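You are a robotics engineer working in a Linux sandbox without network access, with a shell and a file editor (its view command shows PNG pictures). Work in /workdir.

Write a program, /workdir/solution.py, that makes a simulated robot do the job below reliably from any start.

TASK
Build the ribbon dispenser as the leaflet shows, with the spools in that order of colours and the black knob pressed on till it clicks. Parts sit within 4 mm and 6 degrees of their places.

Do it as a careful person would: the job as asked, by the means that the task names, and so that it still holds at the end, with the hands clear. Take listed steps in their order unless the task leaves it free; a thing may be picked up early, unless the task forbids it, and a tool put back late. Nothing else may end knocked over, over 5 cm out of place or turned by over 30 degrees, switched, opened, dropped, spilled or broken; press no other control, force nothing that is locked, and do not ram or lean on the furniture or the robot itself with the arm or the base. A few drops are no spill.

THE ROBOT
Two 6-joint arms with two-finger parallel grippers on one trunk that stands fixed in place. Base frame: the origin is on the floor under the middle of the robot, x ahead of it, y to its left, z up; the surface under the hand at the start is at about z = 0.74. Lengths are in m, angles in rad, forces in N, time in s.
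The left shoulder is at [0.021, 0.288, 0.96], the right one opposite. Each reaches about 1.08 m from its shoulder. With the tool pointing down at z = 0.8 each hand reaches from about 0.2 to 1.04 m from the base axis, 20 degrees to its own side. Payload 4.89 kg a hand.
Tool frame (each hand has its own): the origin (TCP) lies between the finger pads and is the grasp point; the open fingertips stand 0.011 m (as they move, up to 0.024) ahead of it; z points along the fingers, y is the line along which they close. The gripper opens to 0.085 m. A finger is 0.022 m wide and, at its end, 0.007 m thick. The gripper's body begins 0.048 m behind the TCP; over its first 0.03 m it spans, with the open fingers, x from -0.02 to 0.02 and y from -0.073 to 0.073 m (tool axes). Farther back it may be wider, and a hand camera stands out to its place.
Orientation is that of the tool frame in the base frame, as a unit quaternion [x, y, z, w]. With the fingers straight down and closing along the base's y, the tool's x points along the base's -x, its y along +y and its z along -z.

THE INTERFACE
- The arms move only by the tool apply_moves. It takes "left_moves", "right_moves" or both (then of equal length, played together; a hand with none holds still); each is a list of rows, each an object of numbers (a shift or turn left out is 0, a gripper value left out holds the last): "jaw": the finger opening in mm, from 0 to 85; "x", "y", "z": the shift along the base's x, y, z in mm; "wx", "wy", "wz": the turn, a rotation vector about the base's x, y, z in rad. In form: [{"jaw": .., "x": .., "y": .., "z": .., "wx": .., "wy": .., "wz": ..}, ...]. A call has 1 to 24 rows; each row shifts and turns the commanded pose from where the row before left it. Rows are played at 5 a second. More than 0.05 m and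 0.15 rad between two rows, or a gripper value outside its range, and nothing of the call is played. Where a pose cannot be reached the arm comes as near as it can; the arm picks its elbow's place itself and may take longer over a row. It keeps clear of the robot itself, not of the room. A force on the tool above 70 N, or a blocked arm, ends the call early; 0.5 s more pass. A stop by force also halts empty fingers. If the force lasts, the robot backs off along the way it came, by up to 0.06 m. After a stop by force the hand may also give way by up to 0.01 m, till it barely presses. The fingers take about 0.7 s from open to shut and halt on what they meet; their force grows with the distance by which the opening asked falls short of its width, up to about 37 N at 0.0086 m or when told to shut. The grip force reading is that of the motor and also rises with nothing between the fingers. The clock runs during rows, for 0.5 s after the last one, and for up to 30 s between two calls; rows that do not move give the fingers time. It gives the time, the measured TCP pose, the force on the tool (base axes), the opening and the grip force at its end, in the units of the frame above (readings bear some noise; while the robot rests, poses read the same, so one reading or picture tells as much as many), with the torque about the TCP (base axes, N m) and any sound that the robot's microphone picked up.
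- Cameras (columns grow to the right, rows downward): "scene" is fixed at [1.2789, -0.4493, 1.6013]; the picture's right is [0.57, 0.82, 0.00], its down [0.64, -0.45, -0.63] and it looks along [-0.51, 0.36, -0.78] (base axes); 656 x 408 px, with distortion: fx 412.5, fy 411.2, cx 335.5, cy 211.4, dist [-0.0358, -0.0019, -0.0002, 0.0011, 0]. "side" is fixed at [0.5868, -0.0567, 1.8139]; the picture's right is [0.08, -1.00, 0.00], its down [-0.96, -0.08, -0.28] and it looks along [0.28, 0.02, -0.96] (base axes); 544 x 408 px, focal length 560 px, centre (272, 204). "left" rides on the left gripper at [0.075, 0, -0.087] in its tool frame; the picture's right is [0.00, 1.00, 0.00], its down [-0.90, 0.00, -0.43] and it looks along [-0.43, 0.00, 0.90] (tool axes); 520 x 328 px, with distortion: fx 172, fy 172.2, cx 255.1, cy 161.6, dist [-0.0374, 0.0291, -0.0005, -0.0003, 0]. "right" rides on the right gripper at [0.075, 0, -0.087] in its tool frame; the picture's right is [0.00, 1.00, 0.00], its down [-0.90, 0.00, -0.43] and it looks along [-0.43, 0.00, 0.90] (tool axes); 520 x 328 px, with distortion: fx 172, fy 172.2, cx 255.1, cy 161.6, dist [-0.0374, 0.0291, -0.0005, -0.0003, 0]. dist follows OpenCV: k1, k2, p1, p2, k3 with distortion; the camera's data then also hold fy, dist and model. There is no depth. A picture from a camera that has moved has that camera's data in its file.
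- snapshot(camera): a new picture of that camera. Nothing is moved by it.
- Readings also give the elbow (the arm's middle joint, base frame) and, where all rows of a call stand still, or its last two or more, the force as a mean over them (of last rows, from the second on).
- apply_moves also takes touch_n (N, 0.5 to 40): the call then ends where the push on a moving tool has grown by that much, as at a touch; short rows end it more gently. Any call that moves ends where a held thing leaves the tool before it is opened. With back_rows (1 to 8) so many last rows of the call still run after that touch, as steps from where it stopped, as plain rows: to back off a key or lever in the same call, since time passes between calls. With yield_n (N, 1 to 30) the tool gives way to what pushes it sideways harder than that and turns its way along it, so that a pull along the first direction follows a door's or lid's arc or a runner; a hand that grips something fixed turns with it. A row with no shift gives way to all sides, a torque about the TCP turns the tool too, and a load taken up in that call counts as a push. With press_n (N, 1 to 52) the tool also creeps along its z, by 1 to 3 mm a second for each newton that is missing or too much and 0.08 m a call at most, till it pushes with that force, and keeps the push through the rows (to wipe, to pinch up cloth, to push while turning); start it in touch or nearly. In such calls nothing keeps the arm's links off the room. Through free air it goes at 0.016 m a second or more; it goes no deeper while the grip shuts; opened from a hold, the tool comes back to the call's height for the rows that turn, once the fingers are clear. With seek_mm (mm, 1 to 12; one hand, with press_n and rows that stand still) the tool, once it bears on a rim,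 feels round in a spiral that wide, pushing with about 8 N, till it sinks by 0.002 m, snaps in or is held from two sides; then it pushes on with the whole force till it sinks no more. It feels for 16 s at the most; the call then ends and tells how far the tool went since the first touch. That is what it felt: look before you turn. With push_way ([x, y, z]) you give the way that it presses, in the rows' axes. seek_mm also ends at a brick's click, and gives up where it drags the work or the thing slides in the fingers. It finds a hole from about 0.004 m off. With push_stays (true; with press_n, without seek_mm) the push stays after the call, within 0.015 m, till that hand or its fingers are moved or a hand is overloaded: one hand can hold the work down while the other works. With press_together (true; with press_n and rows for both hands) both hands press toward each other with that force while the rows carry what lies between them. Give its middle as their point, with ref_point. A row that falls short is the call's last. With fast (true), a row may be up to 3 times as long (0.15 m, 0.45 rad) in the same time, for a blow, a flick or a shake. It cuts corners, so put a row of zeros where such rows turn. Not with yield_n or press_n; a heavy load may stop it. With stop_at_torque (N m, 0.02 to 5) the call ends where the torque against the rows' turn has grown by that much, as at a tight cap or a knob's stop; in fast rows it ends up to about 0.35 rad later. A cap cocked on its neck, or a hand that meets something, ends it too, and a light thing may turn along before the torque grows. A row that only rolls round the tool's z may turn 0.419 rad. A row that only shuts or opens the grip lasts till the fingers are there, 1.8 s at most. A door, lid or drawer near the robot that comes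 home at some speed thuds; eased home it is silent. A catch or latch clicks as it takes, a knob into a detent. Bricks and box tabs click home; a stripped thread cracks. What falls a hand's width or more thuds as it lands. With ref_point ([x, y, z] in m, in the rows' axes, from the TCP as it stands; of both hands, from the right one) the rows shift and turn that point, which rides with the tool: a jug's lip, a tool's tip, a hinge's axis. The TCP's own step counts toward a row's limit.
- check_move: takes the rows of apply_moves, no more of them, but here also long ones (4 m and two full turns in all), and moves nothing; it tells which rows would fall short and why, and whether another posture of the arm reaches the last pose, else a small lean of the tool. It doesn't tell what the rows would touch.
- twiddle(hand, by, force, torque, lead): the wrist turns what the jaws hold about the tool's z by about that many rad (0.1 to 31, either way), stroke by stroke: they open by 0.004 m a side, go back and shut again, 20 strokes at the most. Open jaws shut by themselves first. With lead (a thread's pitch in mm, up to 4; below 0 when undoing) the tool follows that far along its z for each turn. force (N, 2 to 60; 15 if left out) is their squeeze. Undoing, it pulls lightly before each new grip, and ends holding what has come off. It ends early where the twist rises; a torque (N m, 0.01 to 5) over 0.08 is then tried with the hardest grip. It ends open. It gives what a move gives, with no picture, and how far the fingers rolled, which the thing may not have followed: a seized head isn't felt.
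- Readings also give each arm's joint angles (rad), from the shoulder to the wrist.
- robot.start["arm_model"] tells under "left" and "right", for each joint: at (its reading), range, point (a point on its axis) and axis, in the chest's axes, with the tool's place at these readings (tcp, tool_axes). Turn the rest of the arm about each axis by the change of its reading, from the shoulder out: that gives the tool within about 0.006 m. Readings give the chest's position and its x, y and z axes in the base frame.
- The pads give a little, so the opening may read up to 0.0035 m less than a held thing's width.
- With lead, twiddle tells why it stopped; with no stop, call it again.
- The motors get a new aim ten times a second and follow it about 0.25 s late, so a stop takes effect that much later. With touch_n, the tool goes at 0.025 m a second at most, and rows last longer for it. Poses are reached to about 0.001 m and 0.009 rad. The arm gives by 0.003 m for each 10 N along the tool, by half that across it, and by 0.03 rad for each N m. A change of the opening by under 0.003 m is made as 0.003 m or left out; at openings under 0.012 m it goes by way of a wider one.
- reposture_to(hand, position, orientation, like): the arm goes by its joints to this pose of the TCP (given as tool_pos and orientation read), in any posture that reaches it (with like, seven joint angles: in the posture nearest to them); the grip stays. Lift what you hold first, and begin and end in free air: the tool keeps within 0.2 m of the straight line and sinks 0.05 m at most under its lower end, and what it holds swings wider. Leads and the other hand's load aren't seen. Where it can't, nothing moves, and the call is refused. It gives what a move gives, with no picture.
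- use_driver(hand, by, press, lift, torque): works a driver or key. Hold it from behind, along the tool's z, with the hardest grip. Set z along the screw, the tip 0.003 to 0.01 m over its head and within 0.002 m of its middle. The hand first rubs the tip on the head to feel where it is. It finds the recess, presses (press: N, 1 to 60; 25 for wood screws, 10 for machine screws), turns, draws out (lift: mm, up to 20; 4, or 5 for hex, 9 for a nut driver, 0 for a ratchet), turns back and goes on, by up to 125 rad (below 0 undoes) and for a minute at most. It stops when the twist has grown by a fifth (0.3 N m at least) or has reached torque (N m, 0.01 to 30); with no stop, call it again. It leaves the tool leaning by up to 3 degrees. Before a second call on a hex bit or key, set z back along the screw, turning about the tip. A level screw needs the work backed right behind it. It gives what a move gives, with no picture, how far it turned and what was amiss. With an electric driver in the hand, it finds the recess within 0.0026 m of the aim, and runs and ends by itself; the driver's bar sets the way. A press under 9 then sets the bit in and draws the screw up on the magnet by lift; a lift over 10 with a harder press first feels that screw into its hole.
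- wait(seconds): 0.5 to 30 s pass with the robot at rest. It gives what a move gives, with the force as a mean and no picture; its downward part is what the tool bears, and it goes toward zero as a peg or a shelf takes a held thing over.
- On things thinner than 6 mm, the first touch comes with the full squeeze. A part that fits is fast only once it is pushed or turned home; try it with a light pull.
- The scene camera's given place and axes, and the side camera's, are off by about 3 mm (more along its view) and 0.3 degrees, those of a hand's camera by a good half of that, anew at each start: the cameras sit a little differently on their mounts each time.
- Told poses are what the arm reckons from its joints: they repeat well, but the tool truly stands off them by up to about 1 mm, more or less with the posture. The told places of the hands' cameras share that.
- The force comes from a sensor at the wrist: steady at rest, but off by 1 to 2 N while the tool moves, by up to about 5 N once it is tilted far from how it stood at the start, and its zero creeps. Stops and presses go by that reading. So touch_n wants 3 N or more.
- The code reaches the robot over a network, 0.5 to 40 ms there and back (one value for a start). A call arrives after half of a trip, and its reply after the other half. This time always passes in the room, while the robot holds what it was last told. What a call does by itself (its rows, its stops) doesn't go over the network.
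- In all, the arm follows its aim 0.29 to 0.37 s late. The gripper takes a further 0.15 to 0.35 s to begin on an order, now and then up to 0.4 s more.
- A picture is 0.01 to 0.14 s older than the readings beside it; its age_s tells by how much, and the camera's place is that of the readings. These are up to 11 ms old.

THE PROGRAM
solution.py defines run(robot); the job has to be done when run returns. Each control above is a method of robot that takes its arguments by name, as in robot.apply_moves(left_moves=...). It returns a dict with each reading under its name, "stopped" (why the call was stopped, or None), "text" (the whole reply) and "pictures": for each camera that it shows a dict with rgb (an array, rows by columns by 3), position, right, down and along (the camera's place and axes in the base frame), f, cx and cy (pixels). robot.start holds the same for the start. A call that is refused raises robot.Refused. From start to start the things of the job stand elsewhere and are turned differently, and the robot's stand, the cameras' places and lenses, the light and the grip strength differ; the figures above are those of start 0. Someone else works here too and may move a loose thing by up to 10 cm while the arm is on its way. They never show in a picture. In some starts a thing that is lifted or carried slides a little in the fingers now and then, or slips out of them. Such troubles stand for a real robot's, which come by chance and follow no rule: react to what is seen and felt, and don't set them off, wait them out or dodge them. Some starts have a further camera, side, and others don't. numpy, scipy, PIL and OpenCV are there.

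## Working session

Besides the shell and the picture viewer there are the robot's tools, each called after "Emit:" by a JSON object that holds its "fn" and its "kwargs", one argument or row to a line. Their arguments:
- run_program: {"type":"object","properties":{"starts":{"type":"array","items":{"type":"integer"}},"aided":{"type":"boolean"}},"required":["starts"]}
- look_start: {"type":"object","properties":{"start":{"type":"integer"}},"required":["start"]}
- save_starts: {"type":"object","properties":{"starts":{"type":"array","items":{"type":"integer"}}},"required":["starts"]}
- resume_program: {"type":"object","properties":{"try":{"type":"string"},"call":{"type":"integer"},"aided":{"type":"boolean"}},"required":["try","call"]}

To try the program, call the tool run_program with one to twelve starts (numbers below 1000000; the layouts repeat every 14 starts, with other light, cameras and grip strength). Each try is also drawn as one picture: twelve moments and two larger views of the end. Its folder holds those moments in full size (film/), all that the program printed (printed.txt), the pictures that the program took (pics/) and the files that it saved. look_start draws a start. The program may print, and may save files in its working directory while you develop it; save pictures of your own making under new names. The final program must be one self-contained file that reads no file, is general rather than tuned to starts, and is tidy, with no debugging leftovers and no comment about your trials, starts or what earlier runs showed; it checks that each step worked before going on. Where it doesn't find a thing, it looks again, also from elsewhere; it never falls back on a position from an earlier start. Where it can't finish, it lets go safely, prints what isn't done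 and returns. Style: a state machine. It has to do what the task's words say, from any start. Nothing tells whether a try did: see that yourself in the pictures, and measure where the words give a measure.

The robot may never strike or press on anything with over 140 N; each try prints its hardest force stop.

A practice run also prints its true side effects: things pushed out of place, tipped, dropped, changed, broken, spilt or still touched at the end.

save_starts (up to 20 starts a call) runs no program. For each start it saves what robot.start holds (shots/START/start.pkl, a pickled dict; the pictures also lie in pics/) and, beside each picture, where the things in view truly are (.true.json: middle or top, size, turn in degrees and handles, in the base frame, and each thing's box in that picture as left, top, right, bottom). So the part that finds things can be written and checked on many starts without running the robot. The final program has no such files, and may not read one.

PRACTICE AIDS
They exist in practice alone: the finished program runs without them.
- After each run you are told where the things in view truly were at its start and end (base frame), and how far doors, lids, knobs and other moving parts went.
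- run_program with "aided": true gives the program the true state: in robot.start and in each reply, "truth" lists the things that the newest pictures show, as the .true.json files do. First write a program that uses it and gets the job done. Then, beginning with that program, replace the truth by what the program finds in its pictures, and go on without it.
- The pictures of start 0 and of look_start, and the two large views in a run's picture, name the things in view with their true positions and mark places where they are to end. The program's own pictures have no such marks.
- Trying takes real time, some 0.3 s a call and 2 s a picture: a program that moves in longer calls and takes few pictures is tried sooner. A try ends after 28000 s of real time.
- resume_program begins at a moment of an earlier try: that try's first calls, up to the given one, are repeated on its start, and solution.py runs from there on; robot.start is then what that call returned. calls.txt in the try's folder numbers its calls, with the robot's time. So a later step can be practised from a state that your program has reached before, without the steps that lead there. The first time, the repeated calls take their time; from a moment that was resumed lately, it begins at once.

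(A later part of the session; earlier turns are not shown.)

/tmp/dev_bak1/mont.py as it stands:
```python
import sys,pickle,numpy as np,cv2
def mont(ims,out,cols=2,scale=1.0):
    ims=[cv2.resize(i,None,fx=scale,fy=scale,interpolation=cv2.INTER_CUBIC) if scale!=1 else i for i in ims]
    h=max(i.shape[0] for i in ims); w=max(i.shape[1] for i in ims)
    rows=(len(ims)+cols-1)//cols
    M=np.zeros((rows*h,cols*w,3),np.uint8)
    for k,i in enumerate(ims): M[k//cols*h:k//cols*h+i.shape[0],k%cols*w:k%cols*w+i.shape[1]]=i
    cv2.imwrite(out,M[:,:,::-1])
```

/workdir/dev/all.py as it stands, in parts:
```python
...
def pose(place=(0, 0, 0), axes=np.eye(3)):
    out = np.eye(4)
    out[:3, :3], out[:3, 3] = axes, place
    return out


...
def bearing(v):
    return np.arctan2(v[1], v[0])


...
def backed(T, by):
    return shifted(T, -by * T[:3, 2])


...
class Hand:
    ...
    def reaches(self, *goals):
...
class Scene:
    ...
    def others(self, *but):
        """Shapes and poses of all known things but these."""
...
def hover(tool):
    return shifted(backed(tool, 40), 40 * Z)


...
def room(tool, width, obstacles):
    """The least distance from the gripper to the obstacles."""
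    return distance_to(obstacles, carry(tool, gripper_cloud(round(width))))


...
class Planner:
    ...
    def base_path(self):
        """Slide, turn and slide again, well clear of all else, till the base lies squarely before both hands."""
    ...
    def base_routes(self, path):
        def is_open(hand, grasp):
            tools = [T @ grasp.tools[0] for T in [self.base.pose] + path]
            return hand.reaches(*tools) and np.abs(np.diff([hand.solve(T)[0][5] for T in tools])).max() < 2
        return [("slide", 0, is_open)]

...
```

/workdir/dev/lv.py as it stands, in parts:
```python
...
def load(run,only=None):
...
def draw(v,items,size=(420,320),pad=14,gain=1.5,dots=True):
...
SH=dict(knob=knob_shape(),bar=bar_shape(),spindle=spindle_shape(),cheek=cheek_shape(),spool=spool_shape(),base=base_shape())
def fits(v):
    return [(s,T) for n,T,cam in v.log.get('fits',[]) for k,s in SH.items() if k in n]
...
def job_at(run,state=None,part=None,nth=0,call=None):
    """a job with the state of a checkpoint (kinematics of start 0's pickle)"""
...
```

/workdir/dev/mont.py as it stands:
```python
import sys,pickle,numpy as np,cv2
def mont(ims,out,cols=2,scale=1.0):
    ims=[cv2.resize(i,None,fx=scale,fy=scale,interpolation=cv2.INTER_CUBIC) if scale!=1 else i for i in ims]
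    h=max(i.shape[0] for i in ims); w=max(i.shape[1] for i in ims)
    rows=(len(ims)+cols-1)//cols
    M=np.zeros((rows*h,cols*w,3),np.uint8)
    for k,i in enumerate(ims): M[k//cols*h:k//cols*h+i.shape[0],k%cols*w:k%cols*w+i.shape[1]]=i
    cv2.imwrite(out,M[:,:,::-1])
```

Emit:
{"fn": "run_program", "kwargs": {
  "starts": [41,49,50,53,54,55,56,57,58,59,60,61],
  "aided": true
}}

```text
start 41: the program ran to its end; ended at 930 s after 615 calls; force stops 0; side effects: none; picture: runs/019_start41/film.png
truly, at the start (base frame, m): dispenser base middle [0.767, -0.106, 0.755], turned 178.0 degrees; purple satin spool middle [0.789, 0.292, 0.757], turned 98.0 degrees; teal satin spool middle [0.865, 0.112, 0.757], turned -21.0 degrees; yellow satin spool middle [0.861, 0.283, 0.757], turned -93.0 degrees; pink satin spool middle [0.738, 0.126, 0.757], turned -96.0 degrees; red satin spool middle [0.84, 0.208, 0.757], turned 153.0 degrees; beech cheek middle [0.841, -0.265, 0.777], turned -86.0 degrees; beech cheek middle [0.846, -0.325, 0.777], turned -86.0 degrees; spindle middle [0.766, -0.351, 0.76], turned 4.0 degrees; brass guide bar middle [0.713, -0.355, 0.76], turned -176.0 degrees; end knob middle [0.944, -0.47, 0.75], turned 30.0 degrees; frame board middle [0.798, -0.353, 0.749], turned -86.0 degrees; spool board middle [0.815, 0.201, 0.743], turned -93.0 degrees
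truly, at the end (base frame, m): dispenser base middle [0.766, -0.071, 0.755], turned -90.0 degrees; purple satin spool middle [0.782, -0.019, 0.786], turned 180.0 degrees; teal satin spool middle [0.782, -0.045, 0.786], turned 0.0 degrees; yellow satin spool middle [0.783, -0.071, 0.785], turned 0.0 degrees; pink satin spool middle [0.784, -0.097, 0.786], turned 0.0 degrees; red satin spool middle [0.782, -0.123, 0.785], turned 0.0 degrees; beech cheek middle [0.767, -0.001, 0.777], turned -90.0 degrees; beech cheek middle [0.767, -0.141, 0.777], turned -90.0 degrees; spindle middle [0.783, -0.072, 0.785], turned 0.0 degrees; brass guide bar middle [0.737, -0.071, 0.778], turned 0.0 degrees; end knob middle [0.784, 0.016, 0.785], turned 180.0 degrees
33/14 TROUBLE the base is not where it was
240/78 TROUBLE right hand: the right cheek has slipped out
The ribbon dispenser is built.

start 49: the program ran to its end; ended at 992 s after 622 calls; force stops 0; side effects: none; picture: runs/019_start49/film.png
truly, at the start (base frame, m): dispenser base middle [0.86, -0.017, 0.755], turned -180.0 degrees; purple satin spool middle [0.798, 0.339, 0.757], turned -127.0 degrees; teal satin spool middle [0.911, 0.21, 0.757], turned 75.0 degrees; yellow satin spool middle [0.877, 0.367, 0.757], turned -102.0 degrees; pink satin spool middle [0.78, 0.225, 0.757], turned -163.0 degrees; red satin spool middle [0.985, 0.272, 0.751], turned 178.0 degrees; beech cheek middle [0.907, -0.182, 0.777], turned -90.0 degrees; beech cheek middle [0.907, -0.242, 0.777], turned -90.0 degrees; spindle middle [0.826, -0.262, 0.76], turned 0.0 degrees; brass guide bar middle [0.772, -0.262, 0.76], turned -180.0 degrees; end knob middle [0.977, -0.322, 0.753], turned -160.0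 degrees; frame board middle [0.857, -0.267, 0.749], turned -90.0 degrees; spool board middle [0.852, 0.303, 0.743], turned -90.0 degrees
truly, at the end (base frame, m): dispenser base middle [0.766, -0.004, 0.755], turned -90.0 degrees; purple satin spool middle [0.784, 0.049, 0.785], turned 0.0 degrees; teal satin spool middle [0.782, 0.023, 0.786], turned 0.0 degrees; yellow satin spool middle [0.784, -0.003, 0.785], turned 0.0 degrees; pink satin spool middle [0.784, -0.029, 0.785], turned 180.0 degrees; red satin spool middle [0.784, -0.056, 0.786], turned -180.0 degrees; beech cheek middle [0.767, 0.067, 0.777], turned -90.0 degrees; beech cheek middle [0.767, -0.073, 0.777], turned -90.0 degrees; spindle middle [0.783, -0.004, 0.785], turned 0.0 degrees; brass guide bar middle [0.738, -0.003, 0.778], turned 0.0 degrees; end knob middle [0.783, 0.084, 0.785], turned 0.0 degrees
726/133 TROUBLE right hand: the knob has slipped out
The ribbon dispenser is built.

start 50: the program ran to its end; ended at 873 s after 587 calls; force stops 0; side effects: none; picture: runs/019_start50/film.png
truly, at the start (base frame, m): dispenser base middle [0.79, 0.012, 0.755], turned -41.0 degrees; purple satin spool middle [0.76, 0.345, 0.757], turned -90.0 degrees; teal satin spool middle [0.85, 0.168, 0.755], turned -139.0 degrees; yellow satin spool middle [0.775, 0.417, 0.757], turned 10.0 degrees; pink satin spool middle [0.759, 0.237, 0.757], turned -157.0 degrees; red satin spool middle [0.873, 0.282, 0.757], turned -86.0 degrees; beech cheek middle [0.85, -0.178, 0.777], turned -91.0 degrees; beech cheek middle [0.849, -0.238, 0.777], turned -91.0 degrees; spindle middle [0.768, -0.257, 0.76], turned -1.0 degrees; brass guide bar middle [0.714, -0.256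, 0.76], turned 179.0 degrees; end knob middle [0.893, -0.358, 0.756], turned 138.0 degrees; frame board middle [0.799, -0.262, 0.749], turned -91.0 degrees; spool board middle [0.802, 0.303, 0.743], turned -90.0 degrees
truly, at the end (base frame, m): dispenser base middle [0.764, 0.01, 0.755], turned -89.0 degrees; purple satin spool middle [0.779, 0.063, 0.785], turned 1.0 degrees; teal satin spool middle [0.78, 0.037, 0.786], turned 1.0 degrees; yellow satin spool middle [0.781, 0.011, 0.786], turned -180.0 degrees; pink satin spool middle [0.78, -0.015, 0.785], turned -179.0 degrees; red satin spool middle [0.782, -0.041, 0.785], turned -179.0 degrees; beech cheek middle [0.764, 0.08, 0.777], turned -89.0 degrees; beech cheek middle [0.766, -0.059, 0.777], turned -89.0 degrees; spindle middle [0.781, 0.01, 0.785], turned 1.0 degrees; brass guide bar middle [0.735, 0.01, 0.778], turned 1.0 degrees; end knob middle [0.78, 0.098, 0.785], turned -179.0 degrees
668/119 TROUBLE the knob is not where it was
The ribbon dispenser is built.

start 53: the program ran to its end; ended at 880 s after 579 calls; force stops 0; side effects: none; picture: runs/019_start53/film.png
truly, at the start (base frame, m): dispenser base middle [0.859, -0.024, 0.755], turned 40.0 degrees; purple satin spool middle [0.831, 0.299, 0.757], turned -92.0 degrees; teal satin spool middle [0.911, 0.171, 0.757], turned -92.0 degrees; yellow satin spool middle [0.917, 0.338, 0.757], turned -92.0 degrees; pink satin spool middle [0.829, 0.215, 0.757], turned -92.0 degrees; red satin spool middle [0.945, 0.258, 0.757], turned 37.0 degrees; beech cheek middle [0.907, -0.232, 0.777], turned -90.0 degrees; beech cheek middle [0.907, -0.292, 0.777], turned -90.0 degrees; spindle middle [0.826, -0.312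, 0.76], turned 0.0 degrees; brass guide bar middle [0.772, -0.312, 0.76], turned -180.0 degrees; end knob middle [0.709, -0.275, 0.75], turned -95.0 degrees; spool board middle [0.872, 0.256, 0.743], turned -92.0 degrees
truly, at the end (base frame, m): dispenser base middle [0.766, -0.028, 0.755], turned -89.0 degrees; purple satin spool middle [0.781, 0.024, 0.785], turned 1.0 degrees; teal satin spool middle [0.782, -0.002, 0.785], turned 1.0 degrees; yellow satin spool middle [0.784, -0.028, 0.786], turned -179.0 degrees; pink satin spool middle [0.783, -0.054, 0.785], turned 1.0 degrees; red satin spool middle [0.782, -0.08, 0.785], turned -179.0 degrees; beech cheek middle [0.766, 0.042, 0.777], turned -89.0 degrees; beech cheek middle [0.768, -0.098, 0.777], turned -89.0 degrees; spindle middle [0.782, -0.028, 0.785], turned 1.0 degrees; brass guide bar middle [0.737, -0.028, 0.778], turned 1.0 degrees; end knob middle [0.781, 0.06, 0.785], turned 1.0 degrees
412/86 TROUBLE right hand: the spool 3 has slipped out
The ribbon dispenser is built.

start 54: the program ran to its end; ended at 847 s after 553 calls; force stops 0; side effects: none; picture: runs/019_start54/film.png
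truly, at the start (base frame, m): dispenser base middle [0.837, -0.008, 0.755], turned -75.0 degrees; purple satin spool middle [0.752, 0.353, 0.757], turned -92.0 degrees; teal satin spool middle [0.785, 0.18, 0.756], turned 50.0 degrees; yellow satin spool middle [0.854, 0.409, 0.757], turned -85.0 degrees; pink satin spool middle [0.749, 0.269, 0.757], turned -92.0 degrees; red satin spool middle [0.887, 0.307, 0.755], turned -169.0 degrees; beech cheek middle [0.857, -0.182, 0.777], turned -90.0 degrees; beech cheek middle [0.857, -0.242, 0.777], turned -90.0 degrees; spindle middle [0.776, -0.262, 0.76], turned 0.0 degrees; brass guide bar middle [0.722, -0.262, 0.76], turned -180.0 degrees; end knob middle [0.833, -0.326, 0.756], turned 68.0 degrees; spool board middle [0.792, 0.31, 0.743], turned -92.0 degrees; frame board middle [0.807, -0.267, 0.749], turned -90.0 degrees
truly, at the end (base frame, m): dispenser base middle [0.766, -0.002, 0.755], turned -90.0 degrees; purple satin spool middle [0.782, 0.05, 0.786], turned 0.0 degrees; teal satin spool middle [0.783, 0.024, 0.785], turned 180.0 degrees; yellow satin spool middle [0.784, -0.002, 0.786], turned 180.0 degrees; pink satin spool middle [0.782, -0.028, 0.785], turned 0.0 degrees; red satin spool middle [0.783, -0.055, 0.785], turned 0.0 degrees; beech cheek middle [0.767, 0.067, 0.777], turned -90.0 degrees; beech cheek middle [0.767, -0.072, 0.777], turned -90.0 degrees; spindle middle [0.783, -0.003, 0.785], turned 0.0 degrees; brass guide bar middle [0.737, -0.002, 0.778], turned 0.0 degrees; end knob middle [0.783, 0.085, 0.785], turned 180.0 degrees
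The ribbon dispenser is built.

start 55: the program ran to its end; ended at 813 s after 545 calls; force stops 0; side effects: none; picture: runs/019_start55/film.png
truly, at the start (base frame, m): dispenser base middle [0.767, -0.106, 0.755], turned 178.0 degrees; purple satin spool middle [0.789, 0.292, 0.757], turned 98.0 degrees; teal satin spool middle [0.865, 0.112, 0.757], turned -21.0 degrees; yellow satin spool middle [0.861, 0.283, 0.757], turned -93.0 degrees; pink satin spool middle [0.738, 0.126, 0.757], turned -96.0 degrees; red satin spool middle [0.84, 0.208, 0.757], turned 153.0 degrees; beech cheek middle [0.841, -0.265, 0.777], turned -86.0 degrees; beech cheek middle [0.846, -0.325, 0.777], turned -86.0 degrees; spindle middle [0.766, -0.351, 0.76], turned 4.0 degrees; brass guide bar middle [0.713, -0.355, 0.76], turned -176.0 degrees; end knob middle [0.944, -0.47, 0.75], turned 30.0 degrees; frame board middle [0.798, -0.353, 0.749], turned -86.0 degrees
truly, at the end (base frame, m): dispenser base middle [0.767, -0.067, 0.755], turned -90.0 degrees; purple satin spool middle [0.783, -0.015, 0.786], turned 179.0 degrees; teal satin spool middle [0.783, -0.041, 0.786], turned 0.0 degrees; yellow satin spool middle [0.784, -0.068, 0.785], turned -1.0 degrees; pink satin spool middle [0.784, -0.093, 0.786], turned 0.0 degrees; red satin spool middle [0.782, -0.119, 0.785], turned 0.0 degrees; beech cheek middle [0.768, 0.003, 0.777], turned -90.0 degrees; beech cheek middle [0.767, -0.137, 0.777], turned -91.0 degrees; spindle middle [0.783, -0.068, 0.785], turned -1.0 degrees; brass guide bar middle [0.737, -0.067, 0.778], turned -1.0 degrees; end knob middle [0.784, 0.02, 0.785], turned 179.0 degrees
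The ribbon dispenser is built.

start 56: the program ran to its end; ended at 1194 s after 782 calls; force stops 0; side effects: none; picture: runs/019_start56/film.png
truly, at the start (base frame, m): dispenser base middle [0.86, -0.036, 0.755], turned -37.0 degrees; purple satin spool middle [0.796, 0.323, 0.757], turned -57.0 degrees; teal satin spool middle [0.852, 0.141, 0.757], turned -79.0 degrees; yellow satin spool middle [0.888, 0.361, 0.757], turned 167.0 degrees; pink satin spool middle [0.76, 0.208, 0.755], turned 63.0 degrees; red satin spool middle [0.909, 0.23, 0.757], turned -5.0 degrees; beech cheek middle [0.915, -0.232, 0.777], turned -90.0 degrees; beech cheek middle [0.915, -0.292, 0.777], turned -90.0 degrees; spindle middle [0.834, -0.312, 0.76], turned 0.0 degrees; brass guide bar middle [0.78, -0.312, 0.76], turned 180.0 degrees; end knob middle [0.965, -0.426, 0.756], turned 131.0 degrees; frame board middle [0.865, -0.317, 0.749], turned -90.0 degrees; spool board middle [0.852, 0.253, 0.743], turned -90.0 degrees
truly, at the end (base frame, m): dispenser base middle [0.765, -0.026, 0.755], turned -87.0 degrees; purple satin spool middle [0.78, 0.027, 0.786], turned 2.0 degrees; teal satin spool middle [0.78, 0.001, 0.786], turned 3.0 degrees; yellow satin spool middle [0.781, -0.025, 0.785], turned 2.0 degrees; pink satin spool middle [0.782, -0.051, 0.786], turned -177.0 degrees; red satin spool middle [0.783, -0.077, 0.785], turned -177.0 degrees; beech cheek middle [0.762, 0.044, 0.777], turned -87.0 degrees; beech cheek middle [0.768, -0.095, 0.777], turned -88.0 degrees; spindle middle [0.781, -0.026, 0.785], turned 2.0 degrees; brass guide bar middle [0.735, -0.027, 0.778], turned 2.0 degrees; end knob middle [0.778, 0.062, 0.785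], turned -178.0 degrees
38/18 TROUBLE the base is not where it was
59/27 TROUBLE no way to take the base
86/29 TROUBLE no way to take the base
106/32 TROUBLE no way to take the base
129/34 TROUBLE no way to take the base
619/100 TROUBLE the spool 3 does not go into its place
988/146 TROUBLE the base is not where it was
The ribbon dispenser is built.

start 57: the program ran to its end; ended at 879 s after 567 calls; force stops 0; side effects: none; picture: runs/019_start57/film.png
truly, at the start (base frame, m): dispenser base middle [0.85, -0.004, 0.755], turned -123.0 degrees; purple satin spool middle [0.759, 0.358, 0.757], turned -90.0 degrees; teal satin spool middle [0.788, 0.177, 0.755], turned -164.0 degrees; yellow satin spool middle [0.88, 0.397, 0.757], turned -86.0 degrees; pink satin spool middle [0.758, 0.274, 0.757], turned -90.0 degrees; red satin spool middle [0.889, 0.254, 0.756], turned 125.0 degrees; beech cheek middle [0.849, -0.172, 0.777], turned -88.0 degrees; beech cheek middle [0.85, -0.232, 0.777], turned -88.0 degrees; spindle middle [0.77, -0.255, 0.76], turned 2.0 degrees; brass guide bar middle [0.716, -0.256, 0.76], turned -178.0 degrees; end knob middle [0.981, -0.303, 0.75], turned -173.0 degrees; frame board middle [0.801, -0.259, 0.749], turned -88.0 degrees
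truly, at the end (base frame, m): dispenser base middle [0.768, -0.004, 0.755], turned -91.0 degrees; purple satin spool middle [0.786, 0.048, 0.786], turned 180.0 degrees; teal satin spool middle [0.786, 0.023, 0.786], turned -1.0 degrees; yellow satin spool middle [0.786, -0.003, 0.786], turned 180.0 degrees; pink satin spool middle [0.785, -0.029, 0.786], turned -1.0 degrees; red satin spool middle [0.784, -0.056, 0.786], turned 180.0 degrees; beech cheek middle [0.769, 0.067, 0.777], turned -91.0 degrees; beech cheek middle [0.768, -0.073, 0.777], turned -91.0 degrees; spindle middle [0.785, -0.004, 0.785], turned 0.0 degrees; brass guide bar middle [0.739, -0.003, 0.778], turned -1.0 degrees; end knob middle [0.785, 0.084, 0.785], turned 0.0 degrees
516/100 TROUBLE the spool 5 is not where it was
The ribbon dispenser is built.

start 58: the program ran to its end; ended at 758 s after 523 calls; force stops 0; side effects: none; picture: runs/019_start58/film.png
truly, at the start (base frame, m): dispenser base middle [0.803, -0.048, 0.755], turned -87.0 degrees; purple satin spool middle [0.775, 0.291, 0.757], turned -80.0 degrees; teal satin spool middle [0.787, 0.099, 0.754], turned -75.0 degrees; yellow satin spool middle [0.788, 0.364, 0.757], turned 16.0 degrees; pink satin spool middle [0.87, 0.104, 0.751], turned 121.0 degrees; red satin spool middle [0.918, 0.257, 0.755], turned 153.0 degrees; beech cheek middle [0.857, -0.232, 0.777], turned -90.0 degrees; beech cheek middle [0.857, -0.292, 0.777], turned -90.0 degrees; spindle middle [0.776, -0.312, 0.76], turned 0.0 degrees; brass guide bar middle [0.722, -0.312, 0.76], turned -180.0 degrees; end knob middle [0.661, -0.294, 0.75], turned 62.0 degrees; frame board middle [0.807, -0.317, 0.749], turned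 -90.0 degrees
truly, at the end (base frame, m): dispenser base middle [0.803, -0.046, 0.755], turned -87.0 degrees; purple satin spool middle [0.818, 0.007, 0.786], turned 3.0 degrees; teal satin spool middle [0.82, -0.019, 0.785], turned 3.0 degrees; yellow satin spool middle [0.821, -0.045, 0.786], turned 3.0 degrees; pink satin spool middle [0.822, -0.071, 0.786], turned -177.0 degrees; red satin spool middle [0.822, -0.098, 0.786], turned 3.0 degrees; beech cheek middle [0.801, 0.024, 0.777], turned -87.0 degrees; beech cheek middle [0.808, -0.116, 0.777], turned -87.0 degrees; spindle middle [0.82, -0.046, 0.785], turned 3.0 degrees; brass guide bar middle [0.774, -0.048, 0.778], turned 3.0 degrees; end knob middle [0.816, 0.042, 0.785], turned -177.0 degrees
The ribbon dispenser is built.

start 59: the program ran to its end; ended at 803 s after 546 calls; force stops 0; side effects: none; picture: runs/019_start59/film.png
truly, at the start (base frame, m): dispenser base middle [0.837, -0.081, 0.755], turned 156.0 degrees; purple satin spool middle [0.76, 0.245, 0.757], turned -90.0 degrees; teal satin spool middle [0.822, 0.061, 0.755], turned 13.0 degrees; yellow satin spool middle [0.844, 0.287, 0.757], turned -90.0 degrees; pink satin spool middle [0.711, 0.101, 0.756], turned 125.0 degrees; red satin spool middle [0.844, 0.203, 0.757], turned -90.0 degrees; beech cheek middle [0.823, -0.288, 0.777], turned -80.0 degrees; beech cheek middle [0.834, -0.347, 0.777], turned -80.0 degrees; spindle middle [0.757, -0.381, 0.76], turned 10.0 degrees; brass guide bar middle [0.704, -0.39, 0.76], turned -170.0 degrees; end knob middle [0.984, -0.451, 0.75], turned -69.0 degrees; spool board middle [0.802, 0.203, 0.743], turned -90.0 degrees; frame board middle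 [0.789, -0.38, 0.749], turned -80.0 degrees
truly, at the end (base frame, m): dispenser base middle [0.763, -0.101, 0.755], turned -90.0 degrees; purple satin spool middle [0.78, -0.049, 0.785], turned 0.0 degrees; teal satin spool middle [0.779, -0.075, 0.786], turned -180.0 degrees; yellow satin spool middle [0.78, -0.101, 0.786], turned 0.0 degrees; pink satin spool middle [0.78, -0.127, 0.785], turned 0.0 degrees; red satin spool middle [0.781, -0.153, 0.785], turned -180.0 degrees; beech cheek middle [0.764, -0.031, 0.777], turned -90.0 degrees; beech cheek middle [0.765, -0.171, 0.777], turned -90.0 degrees; spindle middle [0.78, -0.102, 0.785], turned 0.0 degrees; brass guide bar middle [0.734, -0.102, 0.778], turned 0.0 degrees; end knob middle [0.78, -0.014, 0.785], turned 0.0 degrees
The ribbon dispenser is built.

start 60: the program ran to its end; ended at 871 s after 582 calls; force stops 0; side effects: none; picture: runs/019_start60/film.png
truly, at the start (base frame, m): dispenser base middle [0.824, -0.044, 0.755], turned 18.0 degrees; purple satin spool middle [0.773, 0.291, 0.757], turned -93.0 degrees; teal satin spool middle [0.845, 0.148, 0.757], turned 97.0 degrees; yellow satin spool middle [0.828, 0.36, 0.757], turned 15.0 degrees; pink satin spool middle [0.723, 0.177, 0.757], turned -179.0 degrees; red satin spool middle [0.919, 0.265, 0.754], turned -60.0 degrees; beech cheek middle [0.844, -0.237, 0.777], turned -100.0 degrees; beech cheek middle [0.834, -0.296, 0.777], turned -100.0 degrees; spindle middle [0.751, -0.302, 0.76], turned -10.0 degrees; brass guide bar middle [0.697, -0.292, 0.76], turned 170.0 degrees; end knob middle [0.866, -0.352, 0.756], turned -134.0 degrees; frame board middle [0.78, -0.312, 0.749], turned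 -100.0 degrees; spool board middle [0.812, 0.247, 0.743], turned -93.0 degrees
truly, at the end (base frame, m): dispenser base middle [0.764, -0.029, 0.755], turned -90.0 degrees; purple satin spool middle [0.781, 0.022, 0.786], turned 0.0 degrees; teal satin spool middle [0.78, -0.003, 0.786], turned -180.0 degrees; yellow satin spool middle [0.781, -0.029, 0.785], turned -180.0 degrees; pink satin spool middle [0.782, -0.055, 0.785], turned 0.0 degrees; red satin spool middle [0.78, -0.081, 0.785], turned -179.0 degrees; beech cheek middle [0.766, -0.099, 0.777], turned -90.0 degrees; beech cheek middle [0.764, 0.041, 0.777], turned -90.0 degrees; spindle middle [0.781, -0.03, 0.785], turned 0.0 degrees; brass guide bar middle [0.734, -0.03, 0.778], turned 1.0 degrees; end knob middle [0.78, 0.058, 0.785], turned 0.0 degrees
657/133 TROUBLE the knob is not where it was
The ribbon dispenser is built.

start 61: the program ran to its end; ended at 220 s after 151 calls; force stops 0; side effects: none; picture: runs/019_start61/film.png
truly, at the start (base frame, m): dispenser base middle [0.838, 0.03, 0.755], turned -107.0 degrees; purple satin spool middle [0.804, 0.399, 0.757], turned -67.0 degrees; teal satin spool middle [0.894, 0.219, 0.757], turned -90.0 degrees; yellow satin spool middle [0.901, 0.379, 0.757], turned 8.0 degrees; pink satin spool middle [0.777, 0.187, 0.757], turned 3.0 degrees; red satin spool middle [0.983, 0.296, 0.751], turned -11.0 degrees; beech cheek middle [0.884, -0.177, 0.777], turned -91.0 degrees; beech cheek middle [0.883, -0.237, 0.777], turned -91.0 degrees; spindle middle [0.802, -0.255, 0.76], turned -1.0 degrees; brass guide bar middle [0.748, -0.254, 0.76], turned 179.0 degrees; end knob middle [1.025, -0.294, 0.75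], turned -156.0 degrees; frame board middle [0.833, -0.261, 0.749], turned -91.0 degrees
truly, at the end (base frame, m): dispenser base middle [0.92, 0.005, 0.755], turned -109.0 degrees; purple satin spool middle [0.804, 0.399, 0.757], turned -67.0 degrees; teal satin spool middle [0.894, 0.219, 0.757], turned -90.0 degrees; yellow satin spool middle [0.901, 0.379, 0.757], turned 8.0 degrees; pink satin spool middle [0.777, 0.187, 0.757], turned 3.0 degrees; red satin spool middle [0.983, 0.296, 0.751], turned -11.0 degrees; beech cheek middle [0.884, -0.177, 0.777], turned -91.0 degrees; beech cheek middle [0.883, -0.237, 0.777], turned -91.0 degrees; spindle middle [0.802, -0.255, 0.76], turned -1.0 degrees; brass guide bar middle [0.748, -0.254, 0.76], turned 179.0 degrees; end knob middle [1.025, -0.294, 0.75], turned -156.0 degrees; frame board middle [0.833, -0.261, 0.749], turned -91.0 degrees; leaflet middle [1.119, 0.001, 0.873], turned -84.0 degrees
40/16 TROUBLE the base is not where it was
62/28 TROUBLE no way to take the base
93/31 TROUBLE no way to take the base
114/33 TROUBLE no way to take the base
135/36 TROUBLE no way to take the base
156/39 TROUBLE no way to take the base
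177/42 TROUBLE no way to take the base
199/43 TROUBLE no way to take the base
220/45 TROUBLE no way to take the base
dev limit
```

```bash
cd /workdir/dev; grep -v settle ../runs/019_start61/notes.txt | head -24 | cut -c1-150; echo; grep -v settle ../runs/019_start56/notes.txt | sed -n '9,60p' | grep -v "==" | cut -c1-150; cat > t27.py <<'E'
from lv import *
for run in ('019_start61','019_start56'):
    job=job_at(run,'SET_BASE',nth=1); p=job.plan; b=job.base; path=p.base_path()
    print(run,b.pose[:3,3],np.degrees(bearing(b.pose[:3,0])),job.scene.leaflet.pose[:3,3],[T[:2,3] for T in path[::4]])
    r=p.base_routes(path)[0][2]
    for h in job.hands:
        o=[]
        for g in b.grasps:
            T=b.pose@g.tools[0]; obs=job.scene.others(b)
            o.append('%d%d%d/%.0f'%(r(h,g),h.reaches(T),h.reaches(hover(T)),min(room(at,g.opening,obs) for at in (T,backed(T,32),hover(T)))))
        print(h.name,o)
E
./py t27.py
```

```text
0/1 == START base #0
0/2 wall -578.0
0/2 == SURVEY base #1
18/12   found base s0.78 w0.73 t1.0 n2192 at [835.3  31.6 757.7] v7
18/15   found leaflet s0.77 w0.66 t1.0 n804 at [1019.9   -7.2  741.4] v7
18/15 == NEXT base #17
18/15 == SET_BASE base #17
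18/16 base path (765, 10) (765, 10) 15 16 0
18/16 choose slide left
39/16 base s0.96 w0.94 n961 at [836.8  30.3 757.9] v8 d [ 1.5 -1.3  0.2] [ 0.1 -0.3 -0. ]
40/16 base s0.53 w0.29 n994 at [836.8  30.3 757.9] v9 d [-0.  0.  0.] [ 0.1 -0.2  0. ]
40/16 TROUBLE the base is not where it was
40/16 == RECOVER base #22
46/16 == SURVEY base #24
62/17 confirm base s0.13 w0.06 t0.5 n231 at [838.2  34.4 755. ] v16 d [ 1.4  4.1 -2.9] [-0.   0.1 -1.7]
62/17 confirm leaflet s0.81 w0.68 t1.0 n509 at [1021.3   -6.1  740.7] v15 d [ 1.4  1.1 -0.7] [-0.4 -0.1 -0.5]
62/26   found base s0.77 w0.56 t1.0 n1906 at [917.8   8.7 757.9] v16
62/27 == NEXT base #39
62/27 == SET_BASE base #39
62/28 base path (765, 10) (765, 10) 227 16 0
62/28 TROUBLE no way to take the base
62/28 == RECOVER base #39
77/28 == SURVEY base #40
93/29 == NEXT base #55

19/17 choose slide right
36/18 base s0.92 w0.88 n924 at [857.7 -36.1 757.7] v8 d [ 0.8  1.6 -1. ] [0.3 0.  0.1]
38/18 base s0.53 w0.32 n1006 at [857.7 -36.1 757.8] v9 d [0.  0.  0.1] [ 0.2 -0.1  0. ]
38/18 TROUBLE the base is not where it was
59/18 confirm base s0.21 w0.06 t0.7 n365 at [856.5 -32.5 761.1] v16 d [-1.2  3.6  3.5] [-0.1 -0.1 -0.9]
59/25   found base s0.67 w0.70 t1.0 n1868 at [928.4 -78.2 758.3] v16
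59/26 base path (765, -30) (765, -30) 61 0 0
59/27 TROUBLE no way to take the base
86/27 confirm base s0.74 w0.71 t1.0 n1515 at [931.1 -80.8 756.6] v23 d [ 2.7 -2.6 -1.7] [-0.  -0.   0.1]
86/29 base path (765, -30) (765, -30) 209 0 0
86/29 TROUBLE no way to take the base
106/30 confirm base s0.82 w0.77 t1.0 n1745 at [929.3 -79.7 756.9] v29 d [-1.8  1.1  0.2] [ 0.1 -0.1 -0.3]
106/31 base path (765, -30) (765, -30) 151 0 0
106/32 TROUBLE no way to take the base
129/32 confirm base s0.82 w0.75 t1.0 n1503 at [929.7 -80.1 756.1] v37 d [ 0.5 -0.4 -0.7] [ 0.2 -0.  -0.1]
129/34 base path (765, -30) (765, -30) 70 0 0
129/34 TROUBLE no way to take the base
150/35 confirm base s0.78 w0.47 t1.0 n1558 at [929.3 -79.  755.7] v44 d [-0.4  1.1 -0.4] [-0.  -0.1 -0.1]
150/37 base path (765, -30) (765, -30) 61 0 0
150/37 choose slide right
155/37 base s0.90 w0.82 n900 at [929.2 -79.2 757.5] v45 d [-0.1 -0.2  1.8] [ 0.1 -0.   0.1]
156/37 base s0.87 w0.78 n1644 at [929.4 -79.2 757.7] v46 d [0.2 0.  0.2] [ 0.2 -0.  -0. ]
162/37 closed base 48.0 [-1.9  0.2  2.3] [ 0.4  0.4 -0.6] lean 20
185/39 calibrate s0.84 w0.79 n4409 at [763.6 -30.1 758.8] v47 d [-0.3 -1.5  0.7] [-0.  -0.1  0.3] [ 0.5 -2.6  0.6] [-4.4 -3.5 -5.9]
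201/40 calibrate s0.88 w0.82 n4519 at [764.4 -30.  757.5] v52 d [ 0.7  0.1 -1.3] [ 0.1 -0.   0.2] [ 0.9 -0.4  1. ] [-7.1  3.   0.2]
209/40 confirm leaflet s0.80 w0.66 t1.0 n784 at [1060.4  -61.9  740.4] v58 d [ 3.2  2.6 -0.4] [-0.1 -0.3  0.3]
209/40 bands [36.  54.6] [-77.2   1.6] [  20.4 -105.7] [46.6 15. ] [97.4 -1.2]
019_start61 [917.8   8.7 757.9] -109.03713499032236 [1021.3   -6.1  740.7] [array([765.,  10.]), array([765.,  10.])]
left ['000/50', '000/53', '000/50', '000/55', '000/49', '000/52', '000/54', '000/51', '000/56', '000/49']
right ['000/50', '000/53', '000/50', '111/55', '000/49', '000/52', '000/54', '000/51', '111/56', '000/49']
019_start56 [928.4 -78.2 758.3] -39.014734647681564 [1057.1  -64.5  740.8] [array([765., -30.]), array([765., -30.])]
left ['000/76', '000/75', '000/78', '000/72', '001/80', '000/74', '000/74', '000/77', '000/65', '001/79']
right ['000/76', '000/75', '000/78', '000/72', '111/80', '000/74', '000/74', '000/77', '000/65', '111/79']
```

```bash
cd /workdir/dev; cat > t28.py <<'E'
import pickle,glob,re,numpy as np
np.set_printoptions(precision=0,suppress=True)
for d in sorted(glob.glob('/workdir/runs/01[2-9]_*')):
    try: L=pickle.load(open(d+'/log.pkl','rb')); N=open(d+'/notes.txt').read().splitlines()
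    except Exception: continue
    last=None; out=[]
    for v in L:
        for x in v['truth'] or []:
            if x['name']=='dispenser base':
                c=np.r_[np.array(x['centre'][:2])*1e3,x['yaw']]
                if last is not None and np.abs((c-last+180)%360-180).max()>5: out.append('%d:%s'%(v['read']['t'],c))
                last=c
    if len(out)>1 or (out and int(out[0].split(':')[0])>110): print(d[14:],*out)
E
./py t28.py; grep -v settle ../runs/019_start56/notes.txt | grep -B22 "does not go" | cut -c1-150;  grep -v settle ../runs/019_start56/notes.txt | grep -B5 -A4 "^988.*TROUBLE" | cut -c1-150
```

```text
012_start14 51:[764. -28. -90.] 680:[766. -20. -89.] 746:[ 770. -127.  -91.]
012_start16 584:[ 865. -139.  123.]
012_start18 46:[765. -32. -90.] 607:[766. -25. -89.] 674:[767. -12. -88.] 781:[ 776. -114.  -93.]
012_start19 45:[764.   7. -91.] 624:[ 801. -101.   91.]
012_start20 46:[766. -19. -90.] 643:[854. -97. 123.]
012_start22 43:[764.  -1. -90.] 572:[814. -95. 109.]
014_start102 35:[851.   3.  14.] 87:[766. -27. -90.]
017_start40 60:[766.   0. -90.] 709:[766.   9. -90.]
019_start41 33:[ 803. -112.  177.] 40:[ 837. -118.  178.] 89:[766. -71. -90.]
019_start56 38:[932. -79. -39.] 177:[764. -30. -89.]
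531/98 push 8 9.8 [ 0.2 -0.1  9.8] [-0.1 -0.3  0. ]
532/98 push 10 9.4 [ 0.2 -0.2  9.4] [-0.2 -0.5  0.1]
532/98    ! ['the right tool went since the first touch: [-0.0008, 0.002, -0.0014]']
549/98 seek 8.1 [-0.3  1.9  8.1] [-6.2  0.2  6.9]
551/98 push 12 7.8 [-0.4  1.9  7.8] [-4.3 -0.3  1.9]
551/98    ! ['the right tool went since the first touch: [-0.0046, 0.0033, -0.0002]']
568/98 seek 7.6 [-5.   5.1  7.6] [ 1.2 -6.1  7.4]
569/98 == FIT spool 3 #378
571/98 base s0.95 w0.92 n732 at [760.7 -25.3 757.6] v125 d [-3.8  5.1 -0.4] [-0.  -0.1  1.5]
571/98 base s0.73 w0.62 n1098 at [760.9 -25.4 758.2] v126 d [ 0.2 -0.1  0.6] [-0.3  0.2 -0.6]
571/99 held spool 3 s0.73 w0.66 t0.9 n407 at [781.2 -31.1 845. ] v126 d [-0.3 -0.7  0.4] [0.2 0.1 0.2]
576/100 base s0.72 w0.50 n723 at [760.9 -25.3 758.2] v127 d [0.2 0.  0.6] [ 0.1 -0.1 -0.2]
576/100 base s0.75 w0.64 n1007 at [760.6 -25.2 758.8] v128 d [-0.3  0.   0.6] [-0.3  0.1 -0.3]
576/100 held spool 3 s0.83 w0.71 t0.8 n326 at [777.9 -24.4 798.9] v128 d [ 0.2  0.3 -0.3] [-0.2 -0.  -0.2]
580/100 over [-0.  -0.2 15.6] [ 0.4 -1.5  0.8]
582/100 push 8 7.6 [-0.3 -0.4  7.6] [ 0.3 -0.2  0.6]
583/100 push 10 7.6 [-0.1 -0.4  7.6] [0.3 0.  0.2]
583/100    ! ['the right tool went since the first touch: [0.0014, -0.0028, -0.0003]']
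600/100 seek 7.2 [ 1.4 -3.3  7.2] [2.7 4.  3.4]
602/100 push 12 7.3 [ 1.4 -3.5  7.3] [1.3 2.8 0.4]
602/100    ! ['the right tool went since the first touch: [0.0016, 0.0008, -0.0002]']
619/100 seek 7.1 [ 2.5 -3.   7.1] [-5.5  1.9  7.1]
619/100 TROUBLE the spool 3 does not go into its place
968/143 push 6 -3.9 [-1.2  3.8  1.8] [ 1.1 -0.5 -1.3]
984/143 push 6 -3.2 [-2.7  3.1  1.3] [ 0.7 -2.8 -0.4]
988/143 == CHECK spindle #640
988/144 base s0.47 w0.38 n616 at [762.2 -18.1 756.8] v196 d [-0.6  8.8 -0.2] [-0.1 -0.2  0.3]
988/146 base s0.42 w0.34 n479 at [762.4 -26.1 758.4] v197 d [-0.4  0.8  1.3] [ 0.2 -0.   0.5]
988/146 TROUBLE the base is not where it was
988/146 == RECOVER spindle #642
999/146 == SURVEY spindle #646
1014/147 confirm base s0.64 w0.60 t0.8 n3365 at [761.9 -25.6 758.5] v204 d [-0.9  1.3  1.4] [-0.  -0.  -0.1]
1014/147 confirm guide bar s0.53 w0.46 t1.0 n341 at [ 779.1 -311.   758. ] v204 d [ 0.1  0.1 -0.1] [ 1.1  6.6 -0.5]
```

```bash
cd /workdir/dev; grep -v settle ../runs/019_start56/notes.txt | awk -F/ '$1>=484 && $1<531' | cut -c1-150; grep -v settle ../runs/019_start56/notes.txt | awk -F/ '$1>=640 && $1<730' | grep -E "held|push|over|closed|choose" | cut -c1-150; cat > t29.py <<'E'
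from lv import *
V=load('019_start56',range(120,130))
for k in (123,124,127,128):
    print(k,V[k].log['cam'],[(t['name'][:6],np.array(t['centre'])*1e3,t.get('yaw')) for t in V[k].log['truth'] if t['name'][:4] in('yell','teal','disp') and 'shirt' not in t['name']])
mont([draw(V[k],[x for x in fits(V[k+(k%2)]) if x[0] is SH['spool']],size=(480,340),pad=30) for k in (123,124,127,128)],'/tmp/m.png',2)
E
./py t29.py | sed 's/array//g'
```

```text
488/94 closed spool 3 51.2 [ 0.1  0.1 -0.1] [ 0.1 -0.1 -0.3] lean 1
489/94 == HAND_OVER spool 3 #343
500/95 held spool 3 s0.59 w0.49 t0.9 n353 at [769.2 120.9 832.2] v120 d [-1.8  0.6 -0.6] [ 0.5  0.8 -0.9]
509/95 closed spool 3 51.2 [ 1.8 -0.4  1.2] [-0.2  0.  -0.5] lean 36
511/95 == FIT spool 3 #356
517/95 base s0.89 w0.76 n706 at [764.  -30.5 757.7] v121 d [-0.3  0.1  0. ] [-0.  -0.2  0.1]
517/96 base s0.82 w0.80 n1242 at [764.2 -30.7 757.9] v122 d [ 0.3 -0.3  0.2] [-0.2  0.2 -0.4]
517/96 held spool 3 s0.86 w0.75 t0.8 n475 at [782.  -37.1 841.9] v122 d [-0.1 -6.3 -2.1] [-0.1  0.1  0.4]
522/96 base s0.80 w0.71 n819 at [764.4 -30.4 758. ] v123 d [0.5 0.1 0.2] [ 0.1  0.1 -0.2]
522/97 base s0.82 w0.78 n1108 at [764.  -30.7 758.5] v124 d [-0.5 -0.3  0.5] [-0.3  0.1 -0.2]
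522/98 held spool 3 s0.82 w0.70 t0.8 n325 at [781.1 -30.2 798.7] v124 d [ 0.1  0.4 -0.2] [-0.2 -0.  -0.3]
529/98 over [ 0.3 -0.1 14.9] [ 1.5 -0.  -3.7]
682/107 choose fit right
698/107 closed spool 2 50.9 [ 0.5 -0.1 -0.2] [-0.7 -0.2 -0.3] lean 0
707/108 held spool 2 s0.87 w0.77 t0.8 n457 at [780.4   0.1 843.1] v145 d [-0.2  1.1 -0.4] [-0.2 -0.   0. ]
713/109 held spool 2 s0.78 w0.69 t0.8 n311 at [779.4  -1.5 798.6] v147 d [ 0.2  0.3 -0. ] [-0.3 -0.  -0.5]
720/109 over [ 0.4 -0.3 15.4] [-3.  -1.6 -3.2]
722/109 push 8 -0.5 [-0.4 -0.1 -0.5] [0.2 0.4 0.8]
123 right [('dispen', ([765., -30., 755.]), -89.0), ('teal s', ([782.,  -3., 786.]), 1.0), ('yellow', ([781., -30., 800.]), 1.0)]
124 left [('dispen', ([765., -30., 755.]), -89.0), ('teal s', ([782.,  -3., 786.]), 1.0), ('yellow', ([781., -30., 800.]), 1.0)]
127 right [('dispen', ([761., -25., 755.]), -88.0), ('teal s', ([778.,   2., 792.]), 6.0), ('yellow', ([778., -23., 800.]), 2.0)]
128 left [('dispen', ([761., -25., 755.]), -88.0), ('teal s', ([778.,   2., 792.]), 6.0), ('yellow', ([778., -23., 800.]), 2.0)]
```

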